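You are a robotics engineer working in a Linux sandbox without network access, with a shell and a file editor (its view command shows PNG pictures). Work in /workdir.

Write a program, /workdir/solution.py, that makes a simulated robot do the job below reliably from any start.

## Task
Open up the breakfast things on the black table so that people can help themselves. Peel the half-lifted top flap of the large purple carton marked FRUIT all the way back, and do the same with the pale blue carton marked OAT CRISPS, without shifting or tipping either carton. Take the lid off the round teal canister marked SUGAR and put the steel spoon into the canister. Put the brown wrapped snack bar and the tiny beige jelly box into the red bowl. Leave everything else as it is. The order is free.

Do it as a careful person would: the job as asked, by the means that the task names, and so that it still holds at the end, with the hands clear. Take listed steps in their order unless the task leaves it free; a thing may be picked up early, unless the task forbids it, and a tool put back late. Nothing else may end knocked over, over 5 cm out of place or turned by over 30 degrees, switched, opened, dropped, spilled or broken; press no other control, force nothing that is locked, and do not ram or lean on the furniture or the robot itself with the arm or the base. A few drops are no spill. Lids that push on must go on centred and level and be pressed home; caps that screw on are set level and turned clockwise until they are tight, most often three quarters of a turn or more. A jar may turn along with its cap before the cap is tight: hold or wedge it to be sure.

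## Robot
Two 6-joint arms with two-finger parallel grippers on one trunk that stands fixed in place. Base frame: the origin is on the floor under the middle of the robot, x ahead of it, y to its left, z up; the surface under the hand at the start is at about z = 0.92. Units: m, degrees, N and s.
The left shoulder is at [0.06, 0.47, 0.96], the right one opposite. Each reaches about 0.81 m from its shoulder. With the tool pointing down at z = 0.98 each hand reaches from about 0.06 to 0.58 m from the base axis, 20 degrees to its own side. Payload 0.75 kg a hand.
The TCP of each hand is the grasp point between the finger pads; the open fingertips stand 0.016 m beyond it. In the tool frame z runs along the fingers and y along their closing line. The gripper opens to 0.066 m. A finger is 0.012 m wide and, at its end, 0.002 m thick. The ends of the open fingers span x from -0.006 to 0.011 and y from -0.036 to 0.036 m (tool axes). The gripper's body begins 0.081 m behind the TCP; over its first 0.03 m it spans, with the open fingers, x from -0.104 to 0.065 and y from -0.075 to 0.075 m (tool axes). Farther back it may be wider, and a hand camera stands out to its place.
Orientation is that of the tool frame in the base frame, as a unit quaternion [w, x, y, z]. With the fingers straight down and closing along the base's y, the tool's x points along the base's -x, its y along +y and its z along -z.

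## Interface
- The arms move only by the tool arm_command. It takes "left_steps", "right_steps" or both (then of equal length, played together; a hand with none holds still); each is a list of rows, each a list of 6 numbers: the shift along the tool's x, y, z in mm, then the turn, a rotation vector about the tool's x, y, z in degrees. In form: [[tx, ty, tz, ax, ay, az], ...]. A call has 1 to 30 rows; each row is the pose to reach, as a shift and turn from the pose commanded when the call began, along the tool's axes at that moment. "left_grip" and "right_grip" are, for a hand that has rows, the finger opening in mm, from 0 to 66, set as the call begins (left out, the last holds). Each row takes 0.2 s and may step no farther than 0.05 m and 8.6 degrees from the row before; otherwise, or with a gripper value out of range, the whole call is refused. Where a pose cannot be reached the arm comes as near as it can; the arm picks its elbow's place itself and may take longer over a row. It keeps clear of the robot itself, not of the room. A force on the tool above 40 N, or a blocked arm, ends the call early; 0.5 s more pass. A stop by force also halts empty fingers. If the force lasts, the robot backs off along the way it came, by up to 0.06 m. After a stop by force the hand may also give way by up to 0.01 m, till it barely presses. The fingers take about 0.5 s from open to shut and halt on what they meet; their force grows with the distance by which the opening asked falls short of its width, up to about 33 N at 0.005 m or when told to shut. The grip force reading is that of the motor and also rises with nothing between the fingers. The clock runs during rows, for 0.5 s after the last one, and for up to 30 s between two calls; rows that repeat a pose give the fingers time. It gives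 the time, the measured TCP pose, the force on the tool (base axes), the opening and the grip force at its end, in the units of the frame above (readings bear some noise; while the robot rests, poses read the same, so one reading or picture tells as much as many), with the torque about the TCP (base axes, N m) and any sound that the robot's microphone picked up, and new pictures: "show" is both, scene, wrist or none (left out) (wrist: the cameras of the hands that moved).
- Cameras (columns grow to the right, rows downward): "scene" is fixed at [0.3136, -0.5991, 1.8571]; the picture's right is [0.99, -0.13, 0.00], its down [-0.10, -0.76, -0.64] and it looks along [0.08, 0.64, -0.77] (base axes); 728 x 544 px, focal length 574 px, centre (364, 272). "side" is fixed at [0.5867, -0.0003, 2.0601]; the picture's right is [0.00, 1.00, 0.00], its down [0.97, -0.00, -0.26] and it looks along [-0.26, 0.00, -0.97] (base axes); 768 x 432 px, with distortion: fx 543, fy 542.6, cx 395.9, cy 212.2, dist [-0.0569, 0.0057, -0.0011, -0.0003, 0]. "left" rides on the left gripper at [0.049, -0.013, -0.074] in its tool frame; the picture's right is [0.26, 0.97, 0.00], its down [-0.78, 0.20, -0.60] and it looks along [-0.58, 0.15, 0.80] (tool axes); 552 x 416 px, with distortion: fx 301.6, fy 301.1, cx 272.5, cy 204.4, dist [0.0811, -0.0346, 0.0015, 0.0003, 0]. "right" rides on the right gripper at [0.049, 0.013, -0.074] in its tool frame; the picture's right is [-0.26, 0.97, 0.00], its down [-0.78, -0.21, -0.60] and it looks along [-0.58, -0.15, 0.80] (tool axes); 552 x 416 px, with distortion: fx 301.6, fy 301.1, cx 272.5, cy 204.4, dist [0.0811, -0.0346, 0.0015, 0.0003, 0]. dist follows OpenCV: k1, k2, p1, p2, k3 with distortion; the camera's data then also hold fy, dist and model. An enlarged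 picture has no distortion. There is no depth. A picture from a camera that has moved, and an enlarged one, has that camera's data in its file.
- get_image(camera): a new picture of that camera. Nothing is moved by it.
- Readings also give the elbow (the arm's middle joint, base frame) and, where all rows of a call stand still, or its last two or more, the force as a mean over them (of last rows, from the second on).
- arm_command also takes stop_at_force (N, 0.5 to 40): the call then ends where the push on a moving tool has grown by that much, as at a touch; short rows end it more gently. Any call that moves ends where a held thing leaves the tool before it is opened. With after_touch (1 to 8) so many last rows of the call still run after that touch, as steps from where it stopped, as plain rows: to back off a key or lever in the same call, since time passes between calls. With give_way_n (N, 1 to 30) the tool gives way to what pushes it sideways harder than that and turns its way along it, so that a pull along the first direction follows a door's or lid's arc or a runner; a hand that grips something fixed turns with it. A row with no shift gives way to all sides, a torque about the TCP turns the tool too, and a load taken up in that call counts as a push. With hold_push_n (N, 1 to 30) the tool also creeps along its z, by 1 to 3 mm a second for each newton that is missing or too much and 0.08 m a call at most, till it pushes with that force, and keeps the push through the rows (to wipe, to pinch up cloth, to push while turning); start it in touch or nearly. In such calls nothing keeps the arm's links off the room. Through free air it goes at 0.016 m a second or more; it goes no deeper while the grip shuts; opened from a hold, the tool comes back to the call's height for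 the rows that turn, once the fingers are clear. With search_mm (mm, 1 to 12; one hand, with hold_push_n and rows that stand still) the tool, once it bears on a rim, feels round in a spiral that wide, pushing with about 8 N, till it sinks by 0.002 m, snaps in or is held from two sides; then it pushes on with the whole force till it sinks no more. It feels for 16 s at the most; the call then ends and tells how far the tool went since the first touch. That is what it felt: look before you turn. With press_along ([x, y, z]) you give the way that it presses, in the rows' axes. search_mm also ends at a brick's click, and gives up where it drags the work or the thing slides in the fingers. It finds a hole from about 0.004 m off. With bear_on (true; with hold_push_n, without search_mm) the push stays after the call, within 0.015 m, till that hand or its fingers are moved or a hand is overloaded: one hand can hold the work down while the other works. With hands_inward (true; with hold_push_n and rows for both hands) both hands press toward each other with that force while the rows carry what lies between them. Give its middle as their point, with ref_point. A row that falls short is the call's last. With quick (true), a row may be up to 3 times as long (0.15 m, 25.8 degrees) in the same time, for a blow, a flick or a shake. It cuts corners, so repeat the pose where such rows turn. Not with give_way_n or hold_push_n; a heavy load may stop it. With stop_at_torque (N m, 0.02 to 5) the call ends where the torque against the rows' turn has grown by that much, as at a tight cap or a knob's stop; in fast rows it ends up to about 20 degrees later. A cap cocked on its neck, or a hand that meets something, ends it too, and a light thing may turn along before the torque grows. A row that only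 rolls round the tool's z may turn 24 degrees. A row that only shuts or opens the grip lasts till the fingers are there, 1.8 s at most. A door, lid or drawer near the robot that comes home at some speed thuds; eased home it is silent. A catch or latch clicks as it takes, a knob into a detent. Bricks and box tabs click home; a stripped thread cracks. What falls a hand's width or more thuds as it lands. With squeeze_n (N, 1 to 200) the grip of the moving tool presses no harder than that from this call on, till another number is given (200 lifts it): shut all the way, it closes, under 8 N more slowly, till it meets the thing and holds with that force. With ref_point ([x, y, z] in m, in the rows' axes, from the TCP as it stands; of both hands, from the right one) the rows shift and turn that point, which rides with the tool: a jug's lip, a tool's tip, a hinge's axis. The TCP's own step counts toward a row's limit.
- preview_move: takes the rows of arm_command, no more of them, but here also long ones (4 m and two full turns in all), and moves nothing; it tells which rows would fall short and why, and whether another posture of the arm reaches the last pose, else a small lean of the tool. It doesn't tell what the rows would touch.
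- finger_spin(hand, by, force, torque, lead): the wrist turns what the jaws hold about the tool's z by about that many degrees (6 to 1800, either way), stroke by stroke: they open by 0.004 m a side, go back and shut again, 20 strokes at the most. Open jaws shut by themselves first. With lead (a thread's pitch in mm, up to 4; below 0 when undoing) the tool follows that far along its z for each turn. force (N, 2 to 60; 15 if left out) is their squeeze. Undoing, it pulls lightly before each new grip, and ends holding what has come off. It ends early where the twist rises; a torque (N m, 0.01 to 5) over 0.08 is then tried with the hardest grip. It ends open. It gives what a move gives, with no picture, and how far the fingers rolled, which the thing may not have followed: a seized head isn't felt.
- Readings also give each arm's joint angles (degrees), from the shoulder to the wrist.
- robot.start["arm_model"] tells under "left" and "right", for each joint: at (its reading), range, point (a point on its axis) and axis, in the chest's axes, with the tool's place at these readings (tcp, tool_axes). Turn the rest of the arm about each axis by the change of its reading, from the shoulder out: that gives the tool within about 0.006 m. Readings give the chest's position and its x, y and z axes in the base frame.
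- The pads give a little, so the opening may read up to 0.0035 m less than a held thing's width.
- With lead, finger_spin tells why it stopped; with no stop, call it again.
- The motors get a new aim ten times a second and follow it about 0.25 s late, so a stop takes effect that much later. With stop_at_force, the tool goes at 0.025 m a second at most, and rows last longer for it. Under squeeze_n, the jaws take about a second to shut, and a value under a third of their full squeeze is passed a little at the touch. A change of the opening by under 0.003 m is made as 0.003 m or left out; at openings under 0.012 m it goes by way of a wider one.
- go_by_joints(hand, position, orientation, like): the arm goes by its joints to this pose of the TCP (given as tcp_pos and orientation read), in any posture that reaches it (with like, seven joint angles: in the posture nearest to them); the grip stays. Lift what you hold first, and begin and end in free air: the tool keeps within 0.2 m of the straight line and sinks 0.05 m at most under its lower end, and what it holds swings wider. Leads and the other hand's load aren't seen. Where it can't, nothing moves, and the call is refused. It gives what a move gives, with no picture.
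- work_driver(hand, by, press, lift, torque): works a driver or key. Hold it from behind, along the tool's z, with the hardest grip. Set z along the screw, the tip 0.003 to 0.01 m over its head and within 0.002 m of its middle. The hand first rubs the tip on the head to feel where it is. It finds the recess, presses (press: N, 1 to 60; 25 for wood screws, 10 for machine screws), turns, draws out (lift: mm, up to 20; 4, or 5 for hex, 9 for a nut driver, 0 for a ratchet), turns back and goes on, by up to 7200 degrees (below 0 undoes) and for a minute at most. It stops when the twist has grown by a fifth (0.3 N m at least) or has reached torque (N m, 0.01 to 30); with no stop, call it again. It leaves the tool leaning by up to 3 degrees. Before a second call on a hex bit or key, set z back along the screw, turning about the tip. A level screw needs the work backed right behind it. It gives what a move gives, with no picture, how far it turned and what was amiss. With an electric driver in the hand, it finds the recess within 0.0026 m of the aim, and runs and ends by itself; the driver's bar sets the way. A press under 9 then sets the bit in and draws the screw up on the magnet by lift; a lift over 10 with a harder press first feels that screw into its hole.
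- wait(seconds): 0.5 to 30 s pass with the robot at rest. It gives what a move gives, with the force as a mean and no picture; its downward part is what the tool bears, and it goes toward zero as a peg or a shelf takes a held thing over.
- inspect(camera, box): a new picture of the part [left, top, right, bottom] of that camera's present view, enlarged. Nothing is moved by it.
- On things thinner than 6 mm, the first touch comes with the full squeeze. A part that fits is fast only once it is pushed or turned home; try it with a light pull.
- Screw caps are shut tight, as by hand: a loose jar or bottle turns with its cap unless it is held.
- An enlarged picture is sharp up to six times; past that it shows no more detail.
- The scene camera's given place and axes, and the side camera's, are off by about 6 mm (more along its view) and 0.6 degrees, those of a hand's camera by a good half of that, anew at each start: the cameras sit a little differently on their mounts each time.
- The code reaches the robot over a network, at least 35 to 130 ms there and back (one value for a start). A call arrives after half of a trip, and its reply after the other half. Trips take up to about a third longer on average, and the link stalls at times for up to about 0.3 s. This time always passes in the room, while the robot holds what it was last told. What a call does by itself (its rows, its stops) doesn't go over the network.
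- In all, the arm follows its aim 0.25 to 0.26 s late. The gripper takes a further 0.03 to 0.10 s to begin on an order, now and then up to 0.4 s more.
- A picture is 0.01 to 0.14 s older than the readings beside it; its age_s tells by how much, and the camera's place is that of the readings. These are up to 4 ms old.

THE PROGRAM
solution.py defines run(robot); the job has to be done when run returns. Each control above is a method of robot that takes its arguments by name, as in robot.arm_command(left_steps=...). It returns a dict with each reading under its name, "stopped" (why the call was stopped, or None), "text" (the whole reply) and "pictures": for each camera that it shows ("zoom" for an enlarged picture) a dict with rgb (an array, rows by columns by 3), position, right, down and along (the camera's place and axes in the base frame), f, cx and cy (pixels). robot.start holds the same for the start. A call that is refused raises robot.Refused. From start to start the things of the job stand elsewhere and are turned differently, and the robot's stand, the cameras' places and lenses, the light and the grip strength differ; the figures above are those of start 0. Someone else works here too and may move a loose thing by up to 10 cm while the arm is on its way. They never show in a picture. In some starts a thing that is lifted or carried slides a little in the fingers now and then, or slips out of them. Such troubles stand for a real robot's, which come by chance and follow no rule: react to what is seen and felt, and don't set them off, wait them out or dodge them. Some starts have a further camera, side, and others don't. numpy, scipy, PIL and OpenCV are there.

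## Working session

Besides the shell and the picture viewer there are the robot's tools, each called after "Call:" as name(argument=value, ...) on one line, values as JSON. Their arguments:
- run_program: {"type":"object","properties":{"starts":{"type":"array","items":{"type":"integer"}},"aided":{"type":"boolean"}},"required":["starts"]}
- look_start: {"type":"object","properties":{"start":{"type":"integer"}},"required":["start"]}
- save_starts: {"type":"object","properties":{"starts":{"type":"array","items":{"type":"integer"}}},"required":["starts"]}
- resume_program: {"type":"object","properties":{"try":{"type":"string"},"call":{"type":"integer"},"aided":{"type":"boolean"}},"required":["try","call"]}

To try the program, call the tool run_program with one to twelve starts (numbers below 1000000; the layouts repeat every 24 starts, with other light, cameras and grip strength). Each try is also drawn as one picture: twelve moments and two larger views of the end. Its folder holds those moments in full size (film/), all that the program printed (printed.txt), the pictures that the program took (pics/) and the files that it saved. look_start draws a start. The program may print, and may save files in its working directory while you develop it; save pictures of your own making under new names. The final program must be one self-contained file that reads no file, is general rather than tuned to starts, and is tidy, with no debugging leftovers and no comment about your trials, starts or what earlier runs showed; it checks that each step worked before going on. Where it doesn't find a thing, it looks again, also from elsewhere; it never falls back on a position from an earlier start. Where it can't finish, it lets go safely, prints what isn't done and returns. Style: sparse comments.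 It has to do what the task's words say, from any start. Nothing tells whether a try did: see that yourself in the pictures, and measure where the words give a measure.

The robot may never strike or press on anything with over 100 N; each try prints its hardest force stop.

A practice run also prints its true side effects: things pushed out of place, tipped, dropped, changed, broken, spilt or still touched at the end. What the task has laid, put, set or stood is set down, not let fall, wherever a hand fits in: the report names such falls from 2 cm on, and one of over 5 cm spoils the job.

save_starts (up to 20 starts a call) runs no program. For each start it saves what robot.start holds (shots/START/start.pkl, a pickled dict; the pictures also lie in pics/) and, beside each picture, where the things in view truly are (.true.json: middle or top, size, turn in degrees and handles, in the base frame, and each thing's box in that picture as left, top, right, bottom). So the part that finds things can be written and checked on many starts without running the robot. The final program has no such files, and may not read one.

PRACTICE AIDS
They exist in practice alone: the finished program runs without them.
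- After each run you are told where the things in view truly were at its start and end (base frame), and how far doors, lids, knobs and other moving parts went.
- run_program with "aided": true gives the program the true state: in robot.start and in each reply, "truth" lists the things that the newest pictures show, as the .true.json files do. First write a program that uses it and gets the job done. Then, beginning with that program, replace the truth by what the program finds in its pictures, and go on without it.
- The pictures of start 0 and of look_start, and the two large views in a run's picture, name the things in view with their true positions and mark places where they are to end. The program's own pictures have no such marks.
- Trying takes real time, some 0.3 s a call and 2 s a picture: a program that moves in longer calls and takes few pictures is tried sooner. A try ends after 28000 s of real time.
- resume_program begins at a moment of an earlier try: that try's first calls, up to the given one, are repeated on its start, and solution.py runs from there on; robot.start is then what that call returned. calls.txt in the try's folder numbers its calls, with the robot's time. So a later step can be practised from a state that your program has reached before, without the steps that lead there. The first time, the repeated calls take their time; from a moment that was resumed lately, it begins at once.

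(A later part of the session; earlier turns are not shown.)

```bash
cd /workdir && cat src/h_plan.py src/i_job.py
```

```text
# ---------------------------------------------------------------- plans

def stretch_cost(q):
    """A nearly straight arm moves less truly and feels less."""
    return max(0, 55 - q[2] / DEG) ** 2 / 900


def flap_tip(arm, axes):
    """The foremost upper corner of the lower finger while the open hand lies on its side."""
    return max(finger(WIDE, -arm.side, [0])[::2], key=lambda corner: axes[0] @ corner)


def flap_line(carton):
    """The way of a fingertip, as x and z from the hinge. It slides outward on the flap until that stands upright, and
    passes close under the tuck tab: any lower would tip the carton, any higher would lift it by the tab."""
    width = carton.size[0]
    return np.array([(-width - 0.09, 0.021), (-width - 0.025, 0.011), (-0.019, 0.0105), (-0.009, width - 0.02),
                     (0, width - 0.0113), (0.014, width - 0.0097), (width - 0.022, width - 0.019),
                     (width - 0.015, 0.019), (width - 0.022, 0.007)])


def flap_poses(arm, carton, style):
    y, azimuth = style
    axes = pointing(azimuth, 26 * DEG, arm.side * np.pi / 2 + 0.4 * azimuth)
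    tip = axes @ flap_tip(arm, axes)
    return [(carton.world([x + carton.size[0] / 2, y, z + carton.size[2]]) - tip, axes) for x, z in flap_line(carton)]


def flap_style(arm, carton):
    """Where along the flap the finger works, and from which side."""
    planner = copy(arm)
    planner.things = {**arm.things, carton.name: replace(carton, flap=FLAP_OPEN)}
    side = np.sign(arm.shoulder[1] - carton.pos[1])
    options = [(3 * y + 0.2 * share, (y * side, arm.bearing(carton.pos) * share))
               for y, share in product((0.02, 0.04, 0.055), (0, 0.35, 0.7, 1))]

    def extra(style):
        path = [planner.solve(*pose) for pose in flap_poses(arm, carton, style)]
        cost = squeeze_cost(planner.clearance(path, hand_balls(WIDE), (carton.name,)), 0.003, 0.02)
        return cost if cost == np.inf else cost + stretch_cost(path[-2])
    return cheapest(options, extra)[0]


def backed_off(pos, axes):
    """A pose higher up and farther back, in the plane between the jaws."""
    return pos + (UP - axes[2, 1] * axes[:, 1] - axes[:, 2]) * 0.036, axes


@dataclass
class Hold:
    """A way to take a thing: TCP and tool axes in its frame, the axes once the jaws have squared it up, and its width."""
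    point: np.ndarray
    axes: np.ndarray
    squared: np.ndarray
    width: float

    def poses(self, thing):
        """The pose above the thing and the pose at it."""
        pose = thing.world(self.point), rot(2, thing.yaw) @ self.axes
        return backed_off(*pose), pose

    def placed(self, pos, axes):
        return pos + axes @ self.point, axes @ self.squared

    def left(self, thing, pos, axes):
        """The thing as the tool leaves it at this pose."""
        frame = axes @ self.squared.T
        return replace(thing, pos=pos - frame @ self.point, yaw=np.arctan2(frame[1, 0], frame[0, 0]))

    def load(self, thing):
        points = np.vstack(thing.shells())
        return (points[::len(points) // 40 + 1] - self.point) @ self.squared

    @property
    def opening(self):
        return min(WIDE, self.width + 0.028)


def span(size, point, axes):
    """How far the jaws must open to pass round a box on their way to this pose."""
    x, y, z = ((np.array(list(product(*np.linspace([-0.5, -0.5, 0], [0.5, 0.5, 1], 9).T))) * size - point) @ axes).T
    passed = (z < TIP_Z + 0.003) & (abs(x - TIP_X) < 0.012 + 0.348 * (TIP_Z - z))
    return 2 * (abs(y) - 0.094 * (TIP_Z - z))[passed].max()


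def holds(thing, goal):
    """Ways to take a thing, each with a cost."""
    tilts, skews, liked = np.arange(-44, 45, 11), [(0, 0)], 0
    if thing.name == 'lid':
        spots, floor = [(0, 0, 0.036)], 0.0265
        ways = [(angle, 0.021, 0) for angle in range(0, 180, 20)]
    elif thing.name == 'spoon':
        spots, floor, ways = [(-0.05, 0, 0.0055), (-0.02, 0, 0.0085), (0.005, 0, 0.012)], 0, [(0, 0.01, 0)]
        skews = [(0, 0), (-12, 0), (12, 0), (-22, 0), (22, 0), (0, -6), (0, 6)]
        if goal == 'canister':
            spots, tilts, liked = spots[:1], np.arange(-42, 1, 7), -21
    else:
        length, width, height = thing.size
        spots, floor, tilts = [(0, 0, max(height - 0.014, height / 2))], 0.002, np.arange(-66, 67, 11)
        ways = [(0, width, 0.6 * (width > 0.04))] + [(90, length, 0.6)] * (length < 0.06)
        skews = list(product((0, -9, 9, -18, 18, -27, 27), (0, -8, 8, -18, 18)))
    options = []
    for spot, (angle, width, cost), flip, tilt, (twist, lean) in product(spots, ways, (0, np.pi), tilts, skews):
        squared = rot(2, angle * DEG) @ rot(1, np.pi + tilt * DEG) @ rot(2, flip)
        axes = rot(2, twist * DEG) @ squared @ rot(0, lean * DEG)
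        point = spot - axes[:, 2] * (TIP_Z - min(0.011, spot[2]))
        corners = np.vstack([finger(width, side, [0]) for side in (-1, 1)]) @ axes.T + point
        point[2] += max(0, floor - corners[:, 2].min())
        need = max(width, span(thing.size, point, axes)) if thing.name == 'jelly' else width
        if need < WIDE - 0.005:
            cost += ((tilt - liked) / 55) ** 2 + abs(twist) / 40 + abs(lean) / 20 + 200 * max(0, need - 0.054)
            options.append((cost, Hold(point, axes, squared, need)))
    return options


def bowl_floor(bowl, points):
    """Height of the bowl's inside under each point."""
    radius, height = PROFILES['bowl'][:-1].T
    return bowl.pos[2] + np.interp(norm((points - bowl.pos)[:, :2]) + 0.0035, radius, np.maximum(height + 0.003, 0.007))


def rests_in_bowl(thing, bowl, other):
    """Places for a thing in the bowl: in the middle, or beside what is there. Each is a cost and a way down."""
    if other:
        yaws = other.yaw + np.arange(4) * np.pi / 2
        spots = [(yaw, other.world([0, side * (other.size[1] / 2 + 0.003 + abs(block(*thing.size) @ rot(2, yaw - other.yaw)[1]).max()), 0]))
                 for yaw in yaws for side in (-1, 1)]
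    else:
        spots = [(yaw, bowl.pos) for yaw in np.arange(0, 360, 15) * DEG]
    options = []
    for yaw, pos in spots:
        points = replace(thing, pos=pos * [1, 1, 0], yaw=yaw).outline()
        pos = np.r_[pos[:2], (bowl_floor(bowl, points) - points[:, 2]).max()]
        options.append((15 * norm((pos - bowl.pos)[:2]), [(pos + UP * 0.06, rot(2, yaw)), (pos, rot(2, yaw))]))
    return options


def rests_on_table(arm, thing, points, clutter):
    """The freest places on the table. A thing that is to be taken up again needs room for the hand as well."""
    balls = [(0, height, PROFILES['lid'][0, 0]) for height in (0.005, 0.045)]
    if thing.size:
        balls = [(share * thing.size[0], 0.01, 0.03) for share in (-0.35, 0, 0.35)] + [(-0.07 * (thing.name == 'spoon'), 0.085, 0.07)]
    crowding = []
    for _, height, radius in balls:
        cost = 25 * clutter * (height < 0.05)
        for name, other in arm.things.items():
            if name != thing.name:
                gap = other.gap(points.reshape(-1, 3) + UP * height).reshape(clutter.shape) - radius
                cost = cost + 2 * np.clip(1 - gap / (0.05 if name in ('spoon', 'bowl') else 0.03), 0, 2) ** 2 + 99 * (gap < 0.008)
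        crowding.append(cost)
    options, cell = [], norm(points[0, 1] - points[0, 0])
    for yaw in np.arange(0, 360, 20) * DEG:
        frame = rot(2, yaw)
        cost = np.max([ndimage.shift(each, -ball[0] * frame[:2, 0] / cell, order=0, cval=99) for ball, each in zip(balls, crowding)], 0)
        cost += norm((points - thing.pos)[..., :2]) + 40 * np.maximum(0, norm(points - arm.shoulder) - 0.5)
        for _ in range(5):
            spot = points.reshape(-1, 3)[cost.argmin()]
            if cost.min() < 9:
                options.append((cost.min(), [(spot + UP * 0.06, frame), (spot, frame)]))
            cost[norm(points - spot) < 0.025] = 99
    return options


def rests_in_canister(canister):
    """Ways for the spoon to go in upright and to end leaning, with its tip on the floor."""
    options, tip = [], np.array([SIZES['spoon'][0] / 2, 0, 0.012])
    for spin, side, lean in product(np.arange(0, 360, 15), (0, -45, 45, -90, 90, 180), (26, 18)):
        upright, away = rot(2, spin * DEG) @ rot(1, np.pi / 2), rot(2, (spin + 180 + side) * DEG)
        tips = canister.pos + UP * 0.165, canister.pos + UP * 0.009 - away[:, 0] * 0.021
        frames = [turn(away[:, 1] * angle * DEG) @ upright for angle in (4, lean)]
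        options.append((abs(side) / 400 + (26 - lean) / 50, [(point - axes @ tip, axes) for point, axes in zip(tips, frames)]))
    return options


def best_rest(arm, thing, hold, rests, touch):
    """The tool's poses above and at the best of the rests, and its cost."""
    load, hand = hold.load(thing), hand_balls(hold.width + 0.01)
    load = np.c_[load, np.zeros(len(load))]
    options = []
    for cost, way in rests:
        poses = [hold.placed(*pose) for pose in way]
        path = [arm.solve(*pose) for pose in poses]
        if all(q is not None for q in path):
            options.append((cost + 0.08 * abs(path[1][3]) + 0.03 * abs(path[1][5]) + 0.2 * norm(path[1] - path[0]) + stretch_cost(path[1]), poses))

    def extra(poses):
        path = [arm.solve(*pose) for pose in poses_between(*poses, 3)]
        return squeeze_cost(min(arm.clearance(path, hand, touch[1:]), arm.clearance(path, load, touch) + 0.005), 0.002, 0.015)
    return cheapest(options, extra)


def best_hold(arm, thing, rests, touch):
    """The best hold for taking a thing to one of the rests."""
    planner = copy(arm)
    planner.things = {name: other for name, other in arm.things.items() if name != thing.name}
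    options = []
    for cost, hold in holds(thing, touch[0]):
        path = [arm.solve(*pose) for pose in hold.poses(thing)]
        if all(q is not None for q in path):
            options.append((cost + 0.08 * abs(path[1][3]) + 0.04 * abs(path[1][5]) + 0.2 * norm(path[1] - path[0]) + stretch_cost(path[1]), hold))
    least, own = min((cost for cost, _ in rests), default=0), ('table', thing.name, thing.inside)

    def extra(hold):
        poses = hold.poses(thing)
        squared = hold.left(thing, *poses[1]).outline()
        gaps = [other.gap(squared).min() + 0.005 for name, other in planner.things.items() if name not in own]
        cost = squeeze_cost(min(arm.room(poses_between(*poses, 2), hand_balls(hold.opening), own), *gaps), 0.003, 0.02)
        return cost if cost == np.inf else cost + best_rest(planner, thing, hold, rests, touch)[1] - least
    return cheapest(options, extra)[0]


# ---------------------------------------------------------------- the job

# Poses of the left hand to look from, as x, y, z, azimuth, pitch and roll; the right hand mirrors them.
SURVEY = [(0.21, 0.28, 1.22, -35, 80, 0), (0.32, 0.41, 1.24, -35, 70, 60), (0.36, 0.36, 1.23, 10, 75, 100)]
SEARCH = [(0.33, 0.17, 1.24, -45, 65, 0), (0.5, 0.33, 1.24, -15, 60, 0), (0.48, 0.42, 1.24, -5, 62, 80)]
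HANDS = {'bar': 'right', 'jelly': 'right', 'oat': 'right', 'fruit': 'left', 'lid': 'left', 'spoon': 'left'}
GOALS = {'bar': ('bowl', 'jelly'), 'jelly': ('bowl', 'bar'), 'lid': ('table',), 'spoon': ('canister',)}
TASKS = {'bar': 'snack bar into the bowl', 'jelly': 'jelly box into the bowl', 'oat': 'flap of the oat carton',
         'fruit': 'flap of the fruit carton', 'lid': 'lid off the canister', 'spoon': 'spoon into the canister'}
SQUEEZE = {'jelly': 2.5, 'bar': 14}
ROUNDS, TRIES = 3, 6


class Job:
    def __init__(self, robot):
        self.robot, self.world = robot, World(robot)
        self.things, self.arms = self.world.things, self.world.arms
        self.arm, self.held, self.clutter = self.arms['right'], None, None
        self.unsure, self.spoon_in = set(), False
        self.deeper = dict.fromkeys(CARTONS, 0.0)

    def done(self, name):
        thing = self.things.get(name)
        if name == 'spoon':
            return self.spoon_in
        if name in self.unsure or self.held or self.mark(name) != name:
            return False
        if name == 'lid':
            return thing is None or not thing.inside
        if name in CARTONS:
            return thing is not None and thing.flap > FLAP_OPEN - (3 if self.deeper[name] < 0.004 else 8) * DEG
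        return thing is not None and thing.inside == 'bowl'

    def mark(self, name):
        """The thing to watch for a step: the lid counts as part of the canister until it has been lifted."""
        return 'canister' if name == 'lid' and self.things.get('canister', self.world.models['canister']).covered else name

    def park(self, arm):
        if norm(arm.read - arm.home) > 0.2:
            arm.travel(arm.home + arm.error[:6])

    def use(self, arm):
        if arm is not self.arm:
            self.park(self.arm)
        self.arm = arm

    # Looking

    def study(self, views, names):
        found = self.world.study(views, names)
        self.unsure -= set(found)
        return found

    def snaps(self, *cameras):
        return [self.world.snap(name) for name in (*cameras, *self.world.fixed)]

    def tour(self, poses):
        """Views of the table from the fixed cameras and from both hands."""
        self.park(self.arm)
        views = self.snaps()
        for arm in [self.arm] if self.held else self.arms.values():
            self.use(arm)
            for x, y, z, azimuth, pitch, roll in poses:
                axes = pointing(azimuth * arm.side * DEG, pitch * DEG, roll * arm.side * DEG)
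                arm.travel(arm.solve(np.array([x, y * arm.side, z]), axes))
                views.append(self.world.snap(arm.name))
        return views

    def survey(self):
        views = self.tour(SURVEY)
        for arm in self.arms.values():
            arm.find_lens([view for view in views if view.camera is arm])
        names = set(COLOUR) - {'lid'}
        missing = names - set(self.study(views, names))
        if missing:
            self.study(self.tour(SEARCH), missing)
        self.clutter = self.world.clutter(views, 0.066)

    def glance(self):
        """Let the fixed cameras tell whether anything has been moved."""
        before = {name: thing for name, thing in self.things.items() if not thing.inside and name not in self.unsure}
        self.world.study(self.snaps(), before)
        moved = {name for name, thing in before.items() if not thing.near(self.things[name])}
        self.unsure |= {name for name, thing in self.things.items() if moved & {name, thing.inside}}

    def look(self, name, may_be_hidden=False):
        """Make sure that a thing is still where it was."""
        before, views = self.things[name], self.snaps(self.arm.name)
        if not self.study(views, [name]) and (not may_be_hidden or self.world.shown(before, views)):
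            self.unsure.add(name)
            raise Setback(f'the {name} is not in view')
        if not before.near(self.things[name]):
            for other in [each for each in self.things.values() if each.inside == name]:
                self.world.put(replace(other, pos=other.pos + self.things[name].pos - before.pos), 0.005)
            raise Setback(f'the {name} has moved')

    def face(self, thing, axes=None):
        """Bring the hand's camera to where it sees the whole thing, if possible with these tool axes."""
        arm, points = self.arm, thing.outline()
        choices = [(abs(pitch - 75) / 200 + abs(roll) / 1000, pointing(arm.bearing(thing.pos), pitch * DEG, roll * DEG))
                   for pitch in (35, 50, 65, 80) for roll in range(-150, 151, 50)]
        if axes is not None:
            choices = [(norm(turn_vector(each @ axes.T)) / 5, each) for each in [axes] + [each for _, each in choices]]
        arm.travel(arm.vantage(points[::len(points) // 30 + 1], choices, (thing.name, thing.inside)))

    def find(self, name):
        """Look again for a thing whose place is in doubt: from close by, then from all around."""
        if name in self.things and name not in self.unsure:
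            return
        last = self.things.get(name, self.world.models[name])
        if in_work_area(last.pos, 0.05):
            if norm(last.pos - self.arm.shoulder) > 0.72 and not self.held:
                self.use(min(self.arms.values(), key=lambda arm: norm(last.pos - arm.shoulder)))
            self.face(self.things.get(last.inside, last))
            if name in self.study(self.snaps(self.arm.name), [name, last.inside]):
                return
        if name not in (*LANDMARKS, *CARTONS):
            self.world.lose(last)
        if not any(self.study(self.tour(poses), [name]) for poses in (SURVEY, SEARCH)):
            self.unsure.discard(name)
            raise Impasse(f'the {name} was not found')

    def check_spoon(self):
        """Look into the canister for a spoon that was last held near it."""
        if 'spoon' not in self.things and norm(self.world.models['spoon'].pos - self.things['canister'].pos) < 0.16:
            self.things['canister'].with_spoon = True
            self.face(replace(self.world.models['lid'], name='canister', covered=False, pos=self.things['canister'].pos + UP * 0.03))
            views = self.snaps(self.arm.name)
            self.spoon_in = bool(self.study(views, ['canister'])) and self.world.streak(views[0]) > 1.5
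            self.things['canister'].with_spoon = self.spoon_in

    def verify(self, name):
        """Settle all doubts about the things of a step and about those that may be in its way."""
        for vessel in set(GOALS.get(name, ())[:1]) - {'table'}:
            self.find(vessel)
        if name == 'spoon':
            self.check_spoon()
        if not self.done(name):
            self.find(self.mark(name))
        for other in sorted(self.unsure & set(self.things)):
            self.find(other)

    # The flaps

    def open_flap(self, name, style):
        arm = self.arm
        arm.travel(arm.solve(*flap_poses(arm, self.things[name], style)[0]))
        self.look(name)
        arm.glide(*flap_poses(arm, self.things[name], style)[:2], 0.012)
        self.look(name)
        carton = self.things[name]
        poses = flap_poses(arm, carton, style)
        arm.settle(poses[1], 0.003)
        self.world.pushed.add(name)
        self.unsure.add(name)
        for start, end in zip(poses[1:-2], poses[2:-1]):
            arm.glide(start, end, 0.0055)
        for _ in range(9):
            pos, axes = arm.pose
            x, _, z = carton.local(pos + axes @ flap_tip(arm, axes)) - np.multiply(carton.size, [0.5, 0, 1])
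            left = z - x * np.tan(np.pi - FLAP_OPEN) - 0.0015 + min(self.deeper[name], 0.005)
            if left < 0.0007:
                break
            arm.nod(min(left, 0.0035))
        self.things[name] = replace(carton, flap=FLAP_OPEN)
        arm.nod(-0.022)
        arm.line(arm.pose[0] + UP * 0.02 - axes[:, 2] * 0.03)
        arm.travel(arm.solve(*poses[0]))
        self.look(name)
        self.deeper[name] += np.clip(x * (FLAP_OPEN - self.things[name].flap), 0.001, 0.003)

    # Taking and putting

    def target(self, name):
        if self.mark(name) == name:
            return self.things[name]
        return replace(self.world.models[name], pos=self.things['canister'].pos + UP * LID_SEAT, inside='canister')

    def rests(self, arm, thing, goal):
        if goal == 'table':
            return rests_on_table(arm, thing, *self.clutter)
        if goal == 'canister':
            return rests_in_canister(self.things[goal])
        other = self.things.get(GOALS[thing.name][1])
        return rests_in_bowl(thing, self.things[goal], other if other and other.inside else None)

    def pick(self, name, hold):
        arm, mark = self.arm, self.mark(name)
        if name == 'spoon':
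            self.face(self.things[name], hold.poses(self.things[name])[0][1])
            self.look(mark)
        arm.travel(arm.solve(*hold.poses(self.target(name))[0]))
        self.look(mark)
        hover, grasp = hold.poses(self.target(name))
        arm.line(*hover)
        arm.glide(hover, poses_between(hover, grasp, 2)[1], 0.012)
        self.look(mark)
        thing = self.target(name)
        hover, grasp = hold.poses(thing)
        half = poses_between(hover, grasp, 2)[1]
        arm.line(*half, grip=hold.opening)
        if arm.glide(half, grasp, 0.005, 0.005) > 0.008:
            raise Setback(f'something is in the way to the {name}')
        if name in ('lid', 'spoon'):
            arm.sink(grasp[0][2] - 0.0005)
        hold = replace(hold, point=hold.point + UP * (arm.pose[0] - grasp[0]))
        self.held = thing, hold
        if name == 'jelly':
            arm.grip(0, 1)
        if not self.holding():
            raise Setback(f'the fingers missed the {name}')
        arm.load = hold.load(thing)
        self.world.lose(thing)
        if name == 'lid':
            self.things['canister'].covered = False
        arm.line(arm.pose[0] + UP * 0.022, stride=0.008)
        arm.line(*hover, stride=0.015)

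    def holding(self):
        """Shut the fingers and tell whether the thing is between them."""
        name = self.held[0].name
        self.arm.grip(0, SQUEEZE.get(name, 200))
        return self.arm.opening > (0.0008 if name == 'spoon' else 0.012)

    def let_go(self, wider):
        self.unsure.add(self.mark(self.held[0].name))
        self.arm.load, self.held = None, None
        self.arm.grip(self.arm.opening + wider)

    def place(self, thing, hold):
        arm, name, goal = self.arm, thing.name, GOALS[thing.name][0]
        if goal != 'table':
            if goal == 'canister' and not self.study(self.snaps(), [goal]):
                self.unsure.add(goal)
            self.find(goal)
        way, _ = best_rest(arm, thing, hold, self.rests(arm, thing, goal), GOALS[name])
        if way is None:
            goal = 'table'
            way, _ = best_rest(arm, thing, hold, self.rests(arm, thing, goal), (goal,))
        if way is None:
            raise Impasse(f'there is no way to put the {name} down')
        above, rest = way
        low = poses_between(above, rest, int(norm(above[0] - rest[0]) / 0.024))[-2]
        vessel = self.things.get(goal)

        def updated(pose):
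            return pose if vessel is None else (pose[0] + self.things[goal].pos - vessel.pos, pose[1])

        arm.travel(arm.solve(*above))
        if vessel:
            self.look(goal, may_be_hidden=goal == 'canister')
        arm.line(*updated(above))
        if arm.glide(updated(above), updated(low), 0.012, 0.009):
            raise Setback(f'something is in the way of the {name}')
        if vessel:
            self.look(goal, may_be_hidden=goal == 'canister')
        arm.glide(updated(low), updated(rest), 0.0045, 0.005)
        if not self.holding():
            raise Setback(f'the {name} has slipped')
        if goal == 'canister':
            self.world.lose(replace(thing, pos=vessel.pos))
        else:
            self.world.put(replace(hold.left(thing, *updated(rest)), inside=goal if vessel else ''))
        self.let_go(0.016 if goal == 'bowl' else 0.028)
        arm.line(*backed_off(*arm.pose), stride=0.012)

    def put_back(self):
        """Set down what is held: where it was taken, or else straight below."""
        arm, (thing, hold) = self.arm, self.held
        hover, grasp = hold.poses(thing)
        if self.safely(arm.travel, arm.solve(*hover)):
            grasp = np.r_[arm.pose[0][:2], grasp[0][2] - thing.pos[2] + TABLE], arm.pose[1]
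        self.safely(arm.glide, arm.pose, grasp, 0.006, 0.005)
        self.world.lose(hold.left(thing, *arm.pose))
        self.let_go(0.028)
        arm.withdraw()

    def recover(self):
        """After a setback: open the fingers if they have nothing to carry, and get clear."""
        arm = self.arm
        if self.held and (arm.load is None or not self.holding()):
            thing, hold = self.held
            if arm.load is not None:
                self.world.lose(hold.left(thing, *arm.pose))
            self.let_go(hold.opening - arm.opening)
        arm.withdraw()

    # The steps

    def plan(self, name):
        """Choose the arm for a step and return its way of doing it. A thing in an awkward place first goes to a better one."""
        arms = sorted(self.arms.values(), key=lambda arm: arm.name != HANDS[name])
        for goal, arm in product(dict.fromkeys([GOALS.get(name), ('table',)]), arms):
            if name in CARTONS:
                plan = flap_style(arm, self.things[name])
            else:
                plan = best_hold(arm, self.target(name), self.rests(arm, self.target(name), goal[0]), goal)
            if plan:
                self.use(arm)
                return plan
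        raise Impasse(f'neither arm can get at the {name}')

    def step(self, name):
        if not self.held:
            self.verify(name)
            if self.done(name):
                return
            (self.open_flap if name in CARTONS else self.pick)(name, self.plan(name))
        if self.held:
            self.place(*self.held)
        self.verify(name)

    def safely(self, action, *arguments):
        """Do something; returns the trouble that ended it, if any."""
        try:
            action(*arguments)
        except (Setback, self.robot.Refused) as trouble:
            print(f'Setback: {trouble}')
            return trouble

    def attempt(self, name):
        self.safely(self.use, self.arms[HANDS[name]])
        self.glance()
        for _ in range(TRIES):
            trouble = self.safely(self.step, name)
            if trouble:
                self.safely(self.recover)
            if self.done(name) or isinstance(trouble, Impasse):
                break
        if self.held:
            self.safely(self.put_back)

    def insist(self, action, *arguments):
        for _ in range(3):
            if not self.safely(action, *arguments):
                return True
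            self.safely(self.recover)
        return False

    def run(self):
        if self.insist(self.survey):
            for name in list(HANDS) * ROUNDS:
                if not self.done(name) and (name != 'spoon' or self.done('lid')):
                    self.attempt(name)
        for self.arm in self.arms.values():
            self.insist(self.park, self.arm)
        left = [task for name, task in TASKS.items() if not self.done(name)]
        print(f'Not done: {", ".join(left)}.' if left else 'All done.')


def run(robot):
    Job(robot).run()
```

```bash
cd /workdir && cat src/d_find.py src/e_kinematics.py src/f_arm.py
```

```text
class Search:
    """Fits the silhouette of one thing to the colours in some views, leaving out their hidden pixels."""

    def __init__(self, thing, views, hidden, within=9.0):
        self.thing, self.views, self.hidden, self.within = thing, views, hidden, within
        self.colour = COLOUR[thing.name]
        self.weights = [{colour: view.evidence(colour) * ~mask for _, colour, _ in thing.patches()}
                        for view, mask in zip(views, hidden)]
        self.turns = thing.name in ('bar', 'jelly', 'spoon')

    def at(self, x):
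        return replace(self.thing, pos=np.array([x[0], x[1], self.thing.pos[2]]), yaw=x[2] if self.turns else self.thing.yaw)

    def allowed(self, pos, margin=0.0):
        return in_work_area(pos, margin) & (norm(pos[..., :2] - self.thing.pos[:2]) < self.within + margin)

    def score(self, x):
        thing = self.at(x)
        return sum(weight * view.total(weights[colour], points) * view.pixel_size(thing.pos) ** 1.5
                   for points, colour, weight in thing.patches() for view, weights in zip(self.views, self.weights))

    def refine(self, pos, yaw, levels=4):
        n = 3 if self.turns else 2
        return climb(self.score, [pos[0], pos[1], yaw][:n], [0.008, 0.008, 0.12][:n], levels)

    def marks(self, thing):
        """For each view: how well the thing fills its silhouette without spilling over, and its share and pixels in sight."""
        patches = [(points, weight) for points, colour, weight in thing.patches() if colour == self.colour]
        marks = np.zeros((len(self.views), 3))
        for mark, view, weights, hidden in zip(marks, self.views, self.weights, self.hidden):
            inside, core, wider = np.zeros((3, *view.shape), bool)
            area = 0
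            for points, weight in patches:
                inside = inside | view.region(points) if weight > 0 else inside & ~view.region(points)
                core |= view.region(points, 0.005)
                wider |= view.region(points, 0.014)
                area += np.sign(weight) * cv2.contourArea(view.hull(points)) / 256
            seen, rim = inside & ~hidden, wider & ~core & ~hidden
            if seen.sum() > 40 and rim.sum() > 10:
                fill = np.clip(weights[self.colour][seen] * 0.8 + 0.4, 0, 1).mean()
                spill = np.clip(weights[self.colour][rim] * 1.4 - 0.4, 0, 1).mean()
                mark[:] = fill - spill, min(1, seen.sum() / max(area, 1)), seen.sum()
        return marks

    def judge(self, x):
        thing = self.at(x)
        quality, share, _ = self.marks(thing).T
        weight = share ** 2 / [view.pixel_size(thing.pos) for view in self.views]
        return replace(thing, quality=quality @ weight / max(weight.sum(), 1e-9), seen=share.max())

    def blob_seeds(self, view, weight):
        mask = cv2.morphologyEx(np.uint8(weight > 0.9), cv2.MORPH_OPEN, np.ones((2, 2)))
        _, _, stats, middles = cv2.connectedComponentsWithStats(cv2.morphologyEx(mask, cv2.MORPH_CLOSE, np.ones((5, 5))))
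        height = (TABLE + self.thing.outline()[:, 2].max()) / 2
        found = []
        for k in 1 + np.argsort(-stats[1:, cv2.CC_STAT_AREA])[:30]:
            pos = view.on_plane(middles[k], height)
            if stats[k, cv2.CC_STAT_AREA] * view.pixel_size(pos) ** 2 > 2.5e-4 and self.allowed(pos, 0.05):
                found.append(pos)
        return [(pos, yaw * DEG) for pos in found[:5] for yaw in ((0, 60, 120) if self.turns else (0,))]

    def spoon_seeds(self, cell=0.002):
        """Matched filter on the table plane: contrast along the spoon and none beside it."""
        plane = table_grid(cell, 0.1) + UP * 0.008
        flat = sum(view.sample(weights[self.colour], view.project(plane)) * (view.depth(plane) > 0.02)
                   for view, weights in zip(self.views, self.weights))
        found = []
        for yaw in np.arange(0, 360, 6) * DEG:
            kernel = np.zeros((121, 121), np.float32)
            for points, _, weight in replace(self.thing, pos=np.zeros(3), yaw=yaw).patches():
                hull = cv2.convexHull(np.int32((points[:, 1::-1] / cell + 60) * 16))
                kernel += weight * cv2.fillConvexPoly(np.zeros(kernel.shape, np.uint8), hull, 1, shift=4)
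            gap = ndimage.distance_transform_edt(kernel == 0)
            beside = (gap > 2) & (gap < 7)
            response = cv2.filter2D(flat, -1, kernel / kernel.sum() - beside / np.float32(beside.sum()))
            response[~self.allowed(plane)] = -9
            k = np.unravel_index(response.argmax(), response.shape)
            found.append((response[k], plane[k], yaw))
        return [seed[1:] for seed in sorted(found, key=lambda seed: -seed[0])[:8]]

    def nearby(self):
        return self.judge(self.refine(self.thing.pos, self.thing.yaw)[0])

    def anywhere(self):
        if self.thing.name == 'spoon':
            seeds = self.spoon_seeds()
        else:
            seeds = [seed for view, weights in zip(self.views, self.weights) for seed in self.blob_seeds(view, weights[self.colour])]
        seeds = sorted(seeds, key=lambda seed: -self.score([*seed[0][:2], seed[1]]))[:24]
        distinct = []
        for x, _ in sorted((self.refine(*seed, 2) for seed in seeds), key=lambda fit: -fit[1]):
            if self.allowed(x) and all(norm(x[:2] - other[:2]) > 0.03 for other in distinct):
                distinct.append(x)
        fits = [self.judge(self.refine(x, x[-1])[0]) for x in distinct[:4]]
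        return max(fits, key=merit, default=replace(self.thing, quality=0, seen=0))


def merit(fit):
    return fit.quality * min(1, fit.seen / 0.7) ** 0.5


# ---------------------------------------------------------------- the arms

UPPER_ARM, FOREARM, HAND = 0.3059, 0.300, 0.1998
JOINT_RANGE = np.array([[-170, -85, 22, -160, 14, -168], [170, 77, 150, 160, 121, 168]]) * DEG
WIDE, TIP_X, TIP_Z = 0.066, 0.0032, 0.016


def pointing(azimuth, pitch, roll=0.0):
    """Tool axes that point along an azimuth and below the level by a pitch."""
    return rot(2, azimuth) @ rot(1, np.pi / 2 + pitch) @ rot(2, roll)


def poses_between(start, end, steps):
    spin = turn_vector(end[1] @ start[1].T)
    return [(start[0] + share * (end[0] - start[0]), turn(share * spin) @ start[1]) for share in np.linspace(0, 1, steps + 1)]


def forward(shoulder, q):
    """TCP, tool axes, elbow and wrist at these joint angles."""
    upper, fore = rot(2, q[0]) @ rot(1, q[1]), rot(2, q[0]) @ rot(1, q[1] + q[2])
    axes = fore @ rot(2, q[3]) @ rot(1, q[4]) @ rot(2, q[5])
    elbow = shoulder + UPPER_ARM * upper[:, 2]
    wrist = elbow + FOREARM * fore[:, 2]
    return wrist + HAND * axes[:, 2], axes, elbow, wrist


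def inverse(shoulder, pos, axes):
    v = pos - HAND * axes[:, 2] - shoulder
    bend = np.arccos(np.clip((v @ v - UPPER_ARM ** 2 - FOREARM ** 2) / (2 * UPPER_ARM * FOREARM), -1, 1))
    waist = np.arctan2(v[1], v[0])
    lean = np.arctan2(norm(v[:2]), v[2]) - np.arctan2(FOREARM * np.sin(bend), UPPER_ARM + FOREARM * np.cos(bend))
    m = (rot(2, waist) @ rot(1, lean + bend)).T @ axes
    return np.array([waist, lean, bend, np.arctan2(m[1, 2], m[0, 2]), np.arccos(np.clip(m[2, 2], -1, 1)),
                     np.arctan2(m[2, 1], -m[2, 0])])


def finger(opening, side, depths=np.arange(7) * 0.012):
    """Points along the four long edges of one finger, in the tool frame, by their depth behind its tip."""
    return np.array([[TIP_X + sign * (0.0048 + flare * d), side * (opening / 2 + y + splay * d), TIP_Z - d]
                     for d in depths for sign in (-1, 1) for flare, y, splay in ((0.348, 0, 0.094), (0.21, 0.0027, 0.41))])


def hand_balls(opening):
    """The gripper as rows of x, y, z and radius in the tool frame."""
    fingers = np.vstack([finger(opening, -1), finger(opening, 1)])
    body = [[0, y, -0.085, 0.026] for y in (-0.055, -0.028, 0, 0.028, 0.055)]
    body += [[0.053, y, -0.084, 0.018] for y in (-0.015, 0.015)]
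    body += [[0.035, 0, -0.105, 0.022], [-0.008, 0, -0.118, 0.035], [-0.05, 0, -0.125, 0.02],
             [-0.088, 0, -0.118, 0.034], [0, 0, -0.16, 0.032], [0, 0, -0.2, 0.038]]
    return np.vstack([np.c_[fingers, np.zeros(len(fingers))], body])


class Setback(Exception):
    """A step did not go as planned and has to be begun again."""


class Impasse(Setback):
    """A step cannot be done as things stand."""


class FixedCamera:
    spread = np.r_[[0.6 * DEG] * 3, [0.008] * 3]
    drift = np.zeros(6)

    def __init__(self, name):
        self.name, self.error = name, np.zeros(6)

    def reading(self, view):
        return view.origin, view.axes

    def place(self, reading, error):
        return reading[0] + error[3:], reading[1] @ turn(error[:3]).T


class Arm:
    """An arm with its camera. Its error is six joint offsets, a shift of the hand, and a turn and a shift of the lens."""
    spread = np.r_[np.array([1, 0.5, 0.5, 3, 2, 2.5]) * DEG, 0.003, 0.004, 0.003, [0.35 * DEG] * 3, [0.0008] * 3]
    drift = np.r_[np.array([0.05, 0.05, 0.07, 0.1, 0.1, 0.1]) * DEG, [0.0004] * 3, np.zeros(6)]

    def __init__(self, robot, name, things):
        start = robot.start
        self.robot, self.name, self.things = robot, name, things
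        self.shoulder = np.add(start['chest position'], start['arm_model'][name]['point'][1])
        self.side = np.sign(self.shoulder[1])
        self.error, self.load = np.zeros(15), None
        self.note(start)
        self.home, self.aim, self.bias = self.read, self.read, np.zeros(6)
        pos, axes = forward(self.shoulder, self.read)[:2]
        view = View(start['pictures'][name])
        self.lens, self.lens_axes = (view.origin - pos) @ axes, view.axes @ axes
        view.origin, view.axes = self.lens, self.lens_axes
        for side in (-1, 1):
            view.hidden |= view.region(finger(WIDE, side), 0.003)
        self.window = view

    def note(self, reply):
        w, *xyz = reply[f'{self.name}_orientation']
        self.read = inverse(self.shoulder, np.array(reply[f'{self.name}_tcp_pos']), Rotation.from_quat([*xyz, w]).as_matrix())
        self.opening = reply[f'{self.name}_opening']

    def base(self, error=None):
        error = self.error if error is None else error
        return error[6:9] + forward(self.shoulder, self.home)[0] - forward(0, self.home + error[:6])[0]

    @property
    def joints(self):
        return self.read + self.error[:6]

    @property
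    def pose(self):
        return forward(self.base(), self.joints)[:2]

    def reading(self, view):
        axes = view.axes.T @ self.lens_axes
        return inverse(self.shoulder, view.origin - axes @ self.lens, axes)

    def place(self, reading, error):
        pos, axes = forward(self.base(error), reading + error[:6])[:2]
        axes = axes @ turn(error[9:12])
        return pos + axes @ (self.lens + error[12:]), self.lens_axes @ axes.T

    def find_lens(self, views):
        """Find where the camera sits on the hand from the edges of the open fingers."""
        view, tone = self.window, np.mean([each.tone for each in views], axis=0)
        lines = []
        for side in (-1, 1):
            corners = finger(WIDE, side, (0, 0.032, 0.045))
            lines += [np.linspace(corners[a], corners[b], 14)[1:-1] for a, b in ((8, 0), (0, 2), (3, 7))]
        points = np.vstack(lines)
        along = np.repeat([np.subtract(*view.project(line[[0, -1]])) for line in lines], 12, axis=0)
        across = along[:, ::-1] * [1, -1] / norm(along)[:, None]
        for step, blur in ((0.0015, 2.5), (0.0002, 0.7)):
            soft = cv2.GaussianBlur(tone, (0, 0), blur)
            shifts = self.error[12:] + step * np.array(list(product(range(-7, 8), repeat=3)))
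            pixels = view.project(points - shifts[:, None])
            slope = norm(view.sample(soft, pixels + across * (blur + 0.5)) - view.sample(soft, pixels - across * (blur + 0.5)))
            self.error[12:] = shifts[np.sqrt(slope).mean(1).argmax()]

    def balls(self, q, hand=None, base=None):
        """Centres and radii of balls that fill the arm, its hand and its load."""
        hand = self.hand() if hand is None else hand
        base = self.base() if base is None else base
        pos, axes, elbow, wrist = forward(base, q)
        share = np.arange(1, 9)[:, None] / 8
        links = np.vstack([base + share * (elbow - base), elbow + share * (wrist - elbow)])
        return np.vstack([hand[:, :3] @ axes.T + pos, links]), np.r_[hand[:, 3], np.full(len(links), 0.04)]

    def hand(self):
        load = [] if self.load is None else [np.c_[self.load, np.zeros(len(self.load))]]
        return np.vstack([hand_balls(self.opening), *load])

    def solve(self, pos, axes):
        """Joint angles for this pose, or None if it is out of reach."""
        q = inverse(self.base(), pos, axes)
        read = q - self.error[:6]
        return q if ((read > JOINT_RANGE[0]) & (read < JOINT_RANGE[1])).all() else None

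    def clearance(self, path, hand=None, touch=()):
        """The least gap along a path of joint angles. Fingers and load may touch the things named, or the table."""
        if any(q is None for q in path):
            return -1.0
        hand, base = self.hand() if hand is None else hand, self.base()
        points, radii = (np.concatenate(part) for part in zip(*(self.balls(q, hand, base) for q in path)))
        near = points[:, 2] < TABLE + 0.36
        points, radii = points[near], radii[near]
        x, y, z = points.T
        gaps = {name: thing.gap(points) for name, thing in self.things.items()}
        gaps.update(table=np.where(x > 0.2, z - TABLE, 1), clutter=np.maximum(y - WORK_AREA[0, 1], z - TABLE - 0.17))
        return min((gap - radii)[(radii > 0) | (name not in touch)].min(initial=0.08) for name, gap in gaps.items())

    def room(self, poses, hand=None, touch=()):
        return self.clearance([self.solve(*pose) for pose in poses], hand, touch)

    def sight(self, pos, axes, points, skip):
        """The share of the points that the camera would see from this pose, past the open fingers and the things."""
        local = (points - pos) @ axes
        seen = (self.window.sample(self.window.hidden, self.window.project(local), 1)[0] < 0.5) & (self.window.depth(local) > 0.05)
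        rays = np.linspace(points, pos + axes @ self.lens, 16)[1:].reshape(-1, 3)
        for name, thing in self.things.items():
            if name not in skip:
                seen &= (thing.gap(rays) > 0.004).reshape(15, -1).all(0)
        return seen.mean()

    def vantage(self, points, choices, skip=(), ranges=(0.22, 0.29, 0.36)):
        """The posture with the best view of the points, among choices of tool axes that are given with a cost."""
        middle, options = (points.min(0) + points.max(0)) / 2, []
        for (cost, axes), distance, slant in product(choices, ranges, (0.25, 0.45)):
            pos = middle - axes @ (self.lens + distance * np.array([-slant, 0.1 * self.side, 1]) / np.hypot(1, slant))
            q = self.solve(pos, axes)
            if q is not None:
                options.append((cost + distance + 0.03 * norm(q - self.joints), (pos, axes)))
        pose, _ = cheapest(options, lambda pose: 2 - 2 * self.sight(*pose, points, skip) if self.room([pose]) > 0.03 else np.inf)
        if pose is None:
            raise Setback(f'no place to look from for the {self.name} arm')
        return self.solve(*pose)

    def bearing(self, point):
        return np.arctan2(*(point - self.shoulder)[1::-1])

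    def lag(self, way):
        """How far the command must lead each joint to turn it this way. The shoulder's friction grows with its load."""
        pos, _, elbow, wrist = forward(0, self.read)
        lever = norm((0.36 * elbow + 0.43 * wrist + 0.21 * pos)[:2])
        return self.bias + (0.17 - np.array([0.3, 0.4 + 5 * lever, 1.05, 0.35, 0.4, 0.3]) * (way < 0)) * DEG

    def play(self, path, rest=1, grip=None, **options):
        """One call through these joint angles, after rows that take up the joints' play. Returns why it was stopped."""
        start, way = self.read, path[-1] - self.joints
        lead = np.clip(self.aim - start, self.lag(-1) - 0.4 * DEG, self.lag(1) + 0.4 * DEG)
        lead = np.where(abs(way) > 0.25 * DEG, self.lag(way), lead)
        aims = [*np.linspace(self.aim, start + lead, int(abs(start + lead - self.aim).max() / (1.5 * DEG) + 1.6))[1:],
                *(q - self.error[:6] + lead for q in path)]
        pos0, axes0 = forward(0, self.aim)[:2]
        rows = [np.r_[(pos - pos0) @ axes0 * 1000, turn_vector(axes0.T @ axes) / DEG].tolist()
                for pos, axes, *_ in (forward(0, aim) for aim in aims)]
        options[f'{self.name}_steps'] = rows + rows[-1:] * rest
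        if grip is not None:
            options[f'{self.name}_grip'] = float(np.clip(grip, 0, WIDE) * 1000)
        reply = self.robot.arm_command(**options)
        self.note(reply)
        if reply['stopped'] or 'commanded pose' in reply['text']:
            self.aim = self.read
        else:
            self.aim, moved = aims[-1], self.read - start
            self.bias += 0.35 * np.clip(self.aim - self.read - self.lag(moved), -DEG, DEG) * (abs(moved) > 0.3 * DEG)
        return reply['stopped']

    def move(self, path, **options):
        stopped = self.play(path, **options)
        if stopped:
            raise Setback(f'the {self.name} arm {stopped}')

    def sweep(self, between, stride, **options):
        """Follow between(share), which leads from the present joint angles to the goal, in rows of a safe length."""
        for _ in range(8):
            way = between()
            poses = [forward(0, way(share)) for share in np.linspace(0, 1, 25)]
            rows = int(24 * max(max(norm(a[0] - b[0]) / stride, norm(turn_vector(a[1].T @ b[1])) / (6.8 * DEG))
                                for a, b in zip(poses, poses[1:]))) + 1
            self.move([way(k / rows) for k in range(1, min(rows, 17) + 1)], **options)
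            if rows <= 17:
                return

    def swing(self, goal, **options):
        def between():
            start = self.joints
            return lambda share: start + share * (goal - start)
        self.sweep(between, 0.045 if self.load is None else 0.03, **options)

    def line(self, goal, goal_axes=None, stride=0.025, **options):
        goal_axes = self.pose[1] if goal_axes is None else goal_axes

        def between():
            (pos, axes), base = self.pose, self.base()
            spin = turn_vector(goal_axes @ axes.T)
            return lambda share: inverse(base, pos + share * (goal - pos), turn(share * spin) @ axes)
        self.sweep(between, stride, **options)

    def glide(self, start, end, step, lag=1.0):
        """Go from pose to pose in short calls, which make up for the joints' lag. Returns the way left if held back."""
        length = norm(end[0] - start[0])
        along = (end[0] - start[0]) / max(length, 1e-9)
        for pose in poses_between(start, end, int(length / step) + 1)[1:]:
            before = self.pose[0]
            self.line(*pose, stride=step * 0.6)
            if (pose[0] - self.pose[0]) @ along > lag and (self.pose[0] - before) @ along < 0.0012:
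                return norm(end[0] - self.pose[0])
        return 0.0

    def settle(self, pose, within):
        target = pose[0]
        for _ in range(3):
            if norm(self.pose[0] - pose[0]) > within:
                self.line(target, pose[1])
                target = target + (pose[0] - self.pose[0]) * 0.6

    def sink(self, height):
        """Go on down to this height of the TCP, unless the fingers land on something first."""
        for step in (0.001, 0.003, 0.003):
            pos = self.pose[0]
            if pos[2] < height + 0.001:
                return
            self.line(np.r_[pos[:2], height - step])
            if step > 0.001 and self.pose[0][2] > pos[2] - 0.0005:
                return

    def nod(self, drop):
        """Lower the fingers by the wrist alone, which has the least play."""
        pos, axes = self.pose
        side = np.cross(UP, axes[:, 2])
        nodded = turn(side / norm(side) ** 2 * drop / HAND) @ axes
        self.move([inverse(self.base(), pos + HAND * (nodded - axes)[:, 2], nodded)])

    def grip(self, opening, force=200):
        """Set the fingers. A thing that shifts between them may end the call, so it is repeated."""
        for _ in range(3):
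            if not self.play([self.joints], rest=4, grip=opening, squeeze_n=force):
                return

    def withdraw(self):
        pos, axes = self.pose
        moves = [(UP - axes[:, 2]) * 0.036, UP * 0.01 - axes[:, 2] * 0.055, UP * 0.06, UP * 0.03]
        ways = [poses_between((pos, axes), (pos + move, axes), 3)[1:] for move in moves]
        gaps = [self.room(way) + self.room(way[-1:]) for way in ways]
        if self.room([(pos, axes)]) < 0.03 and max(gaps) > -1:
            self.line(*ways[np.argmax(gaps)][-1], stride=0.012)

    def raised(self, q):
        """Some postures above this one."""
        pos, axes = forward(self.base(), q)[:2]
        lifts = [(0, 0.06), (0, 0.13), (0.06, 0.06), (0.07, 0.16), (0.14, 0.12), (0.14, 0.24)]
        back = (self.shoulder - pos) * [1, 1, 0] / norm((self.shoulder - pos)[:2])
        found = [self.solve(pos + back * away + UP * rise, axes) for away, rise in lifts]
        return [each for each in found if each is not None]

    def route(self, goal):
        """The postures on the shortest way to the goal that keeps clear of the things."""
        start, hand = self.joints, self.hand()
        high = [(start + goal) / 2 * [1, 0, 0, 0, 1, 1] + [0, lean, bend, 0, 0, 0] for lean, bend in ((-0.3, 1.2), (-0.1, 0.8))]
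        routes = [[start, *first, *middle, *last, goal] for first in [[]] + [[q] for q in self.raised(start)]
                  for middle in [[]] + [[q] for q in high] for last in [[]] + [[q] for q in self.raised(goal)]]
        routes.sort(key=lambda route: sum(0.1 + norm(step * [3, 3, 2, 1, 1, 0.5]) for step in np.diff(route, axis=0)))
        needs = [min(0.035, self.clearance([q], hand) - 0.003) for q in (start, goal)]
        legs = {}

        def spare(a, b):
            key = a.tobytes() + b.tobytes()
            if key not in legs:
                need = min(needs[0] if a is start else 0.035, needs[1] if b is goal else 0.035)
                legs[key] = self.clearance(np.linspace(a, b, int(norm(b - a) / 0.06) + 3), hand) - need
            return legs[key]

        for slack in (0, 0.015):
            for route in routes:
                if all(spare(a, b) > -slack for a, b in zip(route, route[1:])):
                    return route[1:]
        raise Setback(f'no clear way for the {self.name} arm')

    def travel(self, goal):
        """Go to a posture around the things. An empty hand opens on the way."""
        if goal is None:
            raise Setback(f'a pose is out of reach of the {self.name} arm')
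        for q in self.route(goal):
            self.swing(q, grip=WIDE if self.load is None else None)
```

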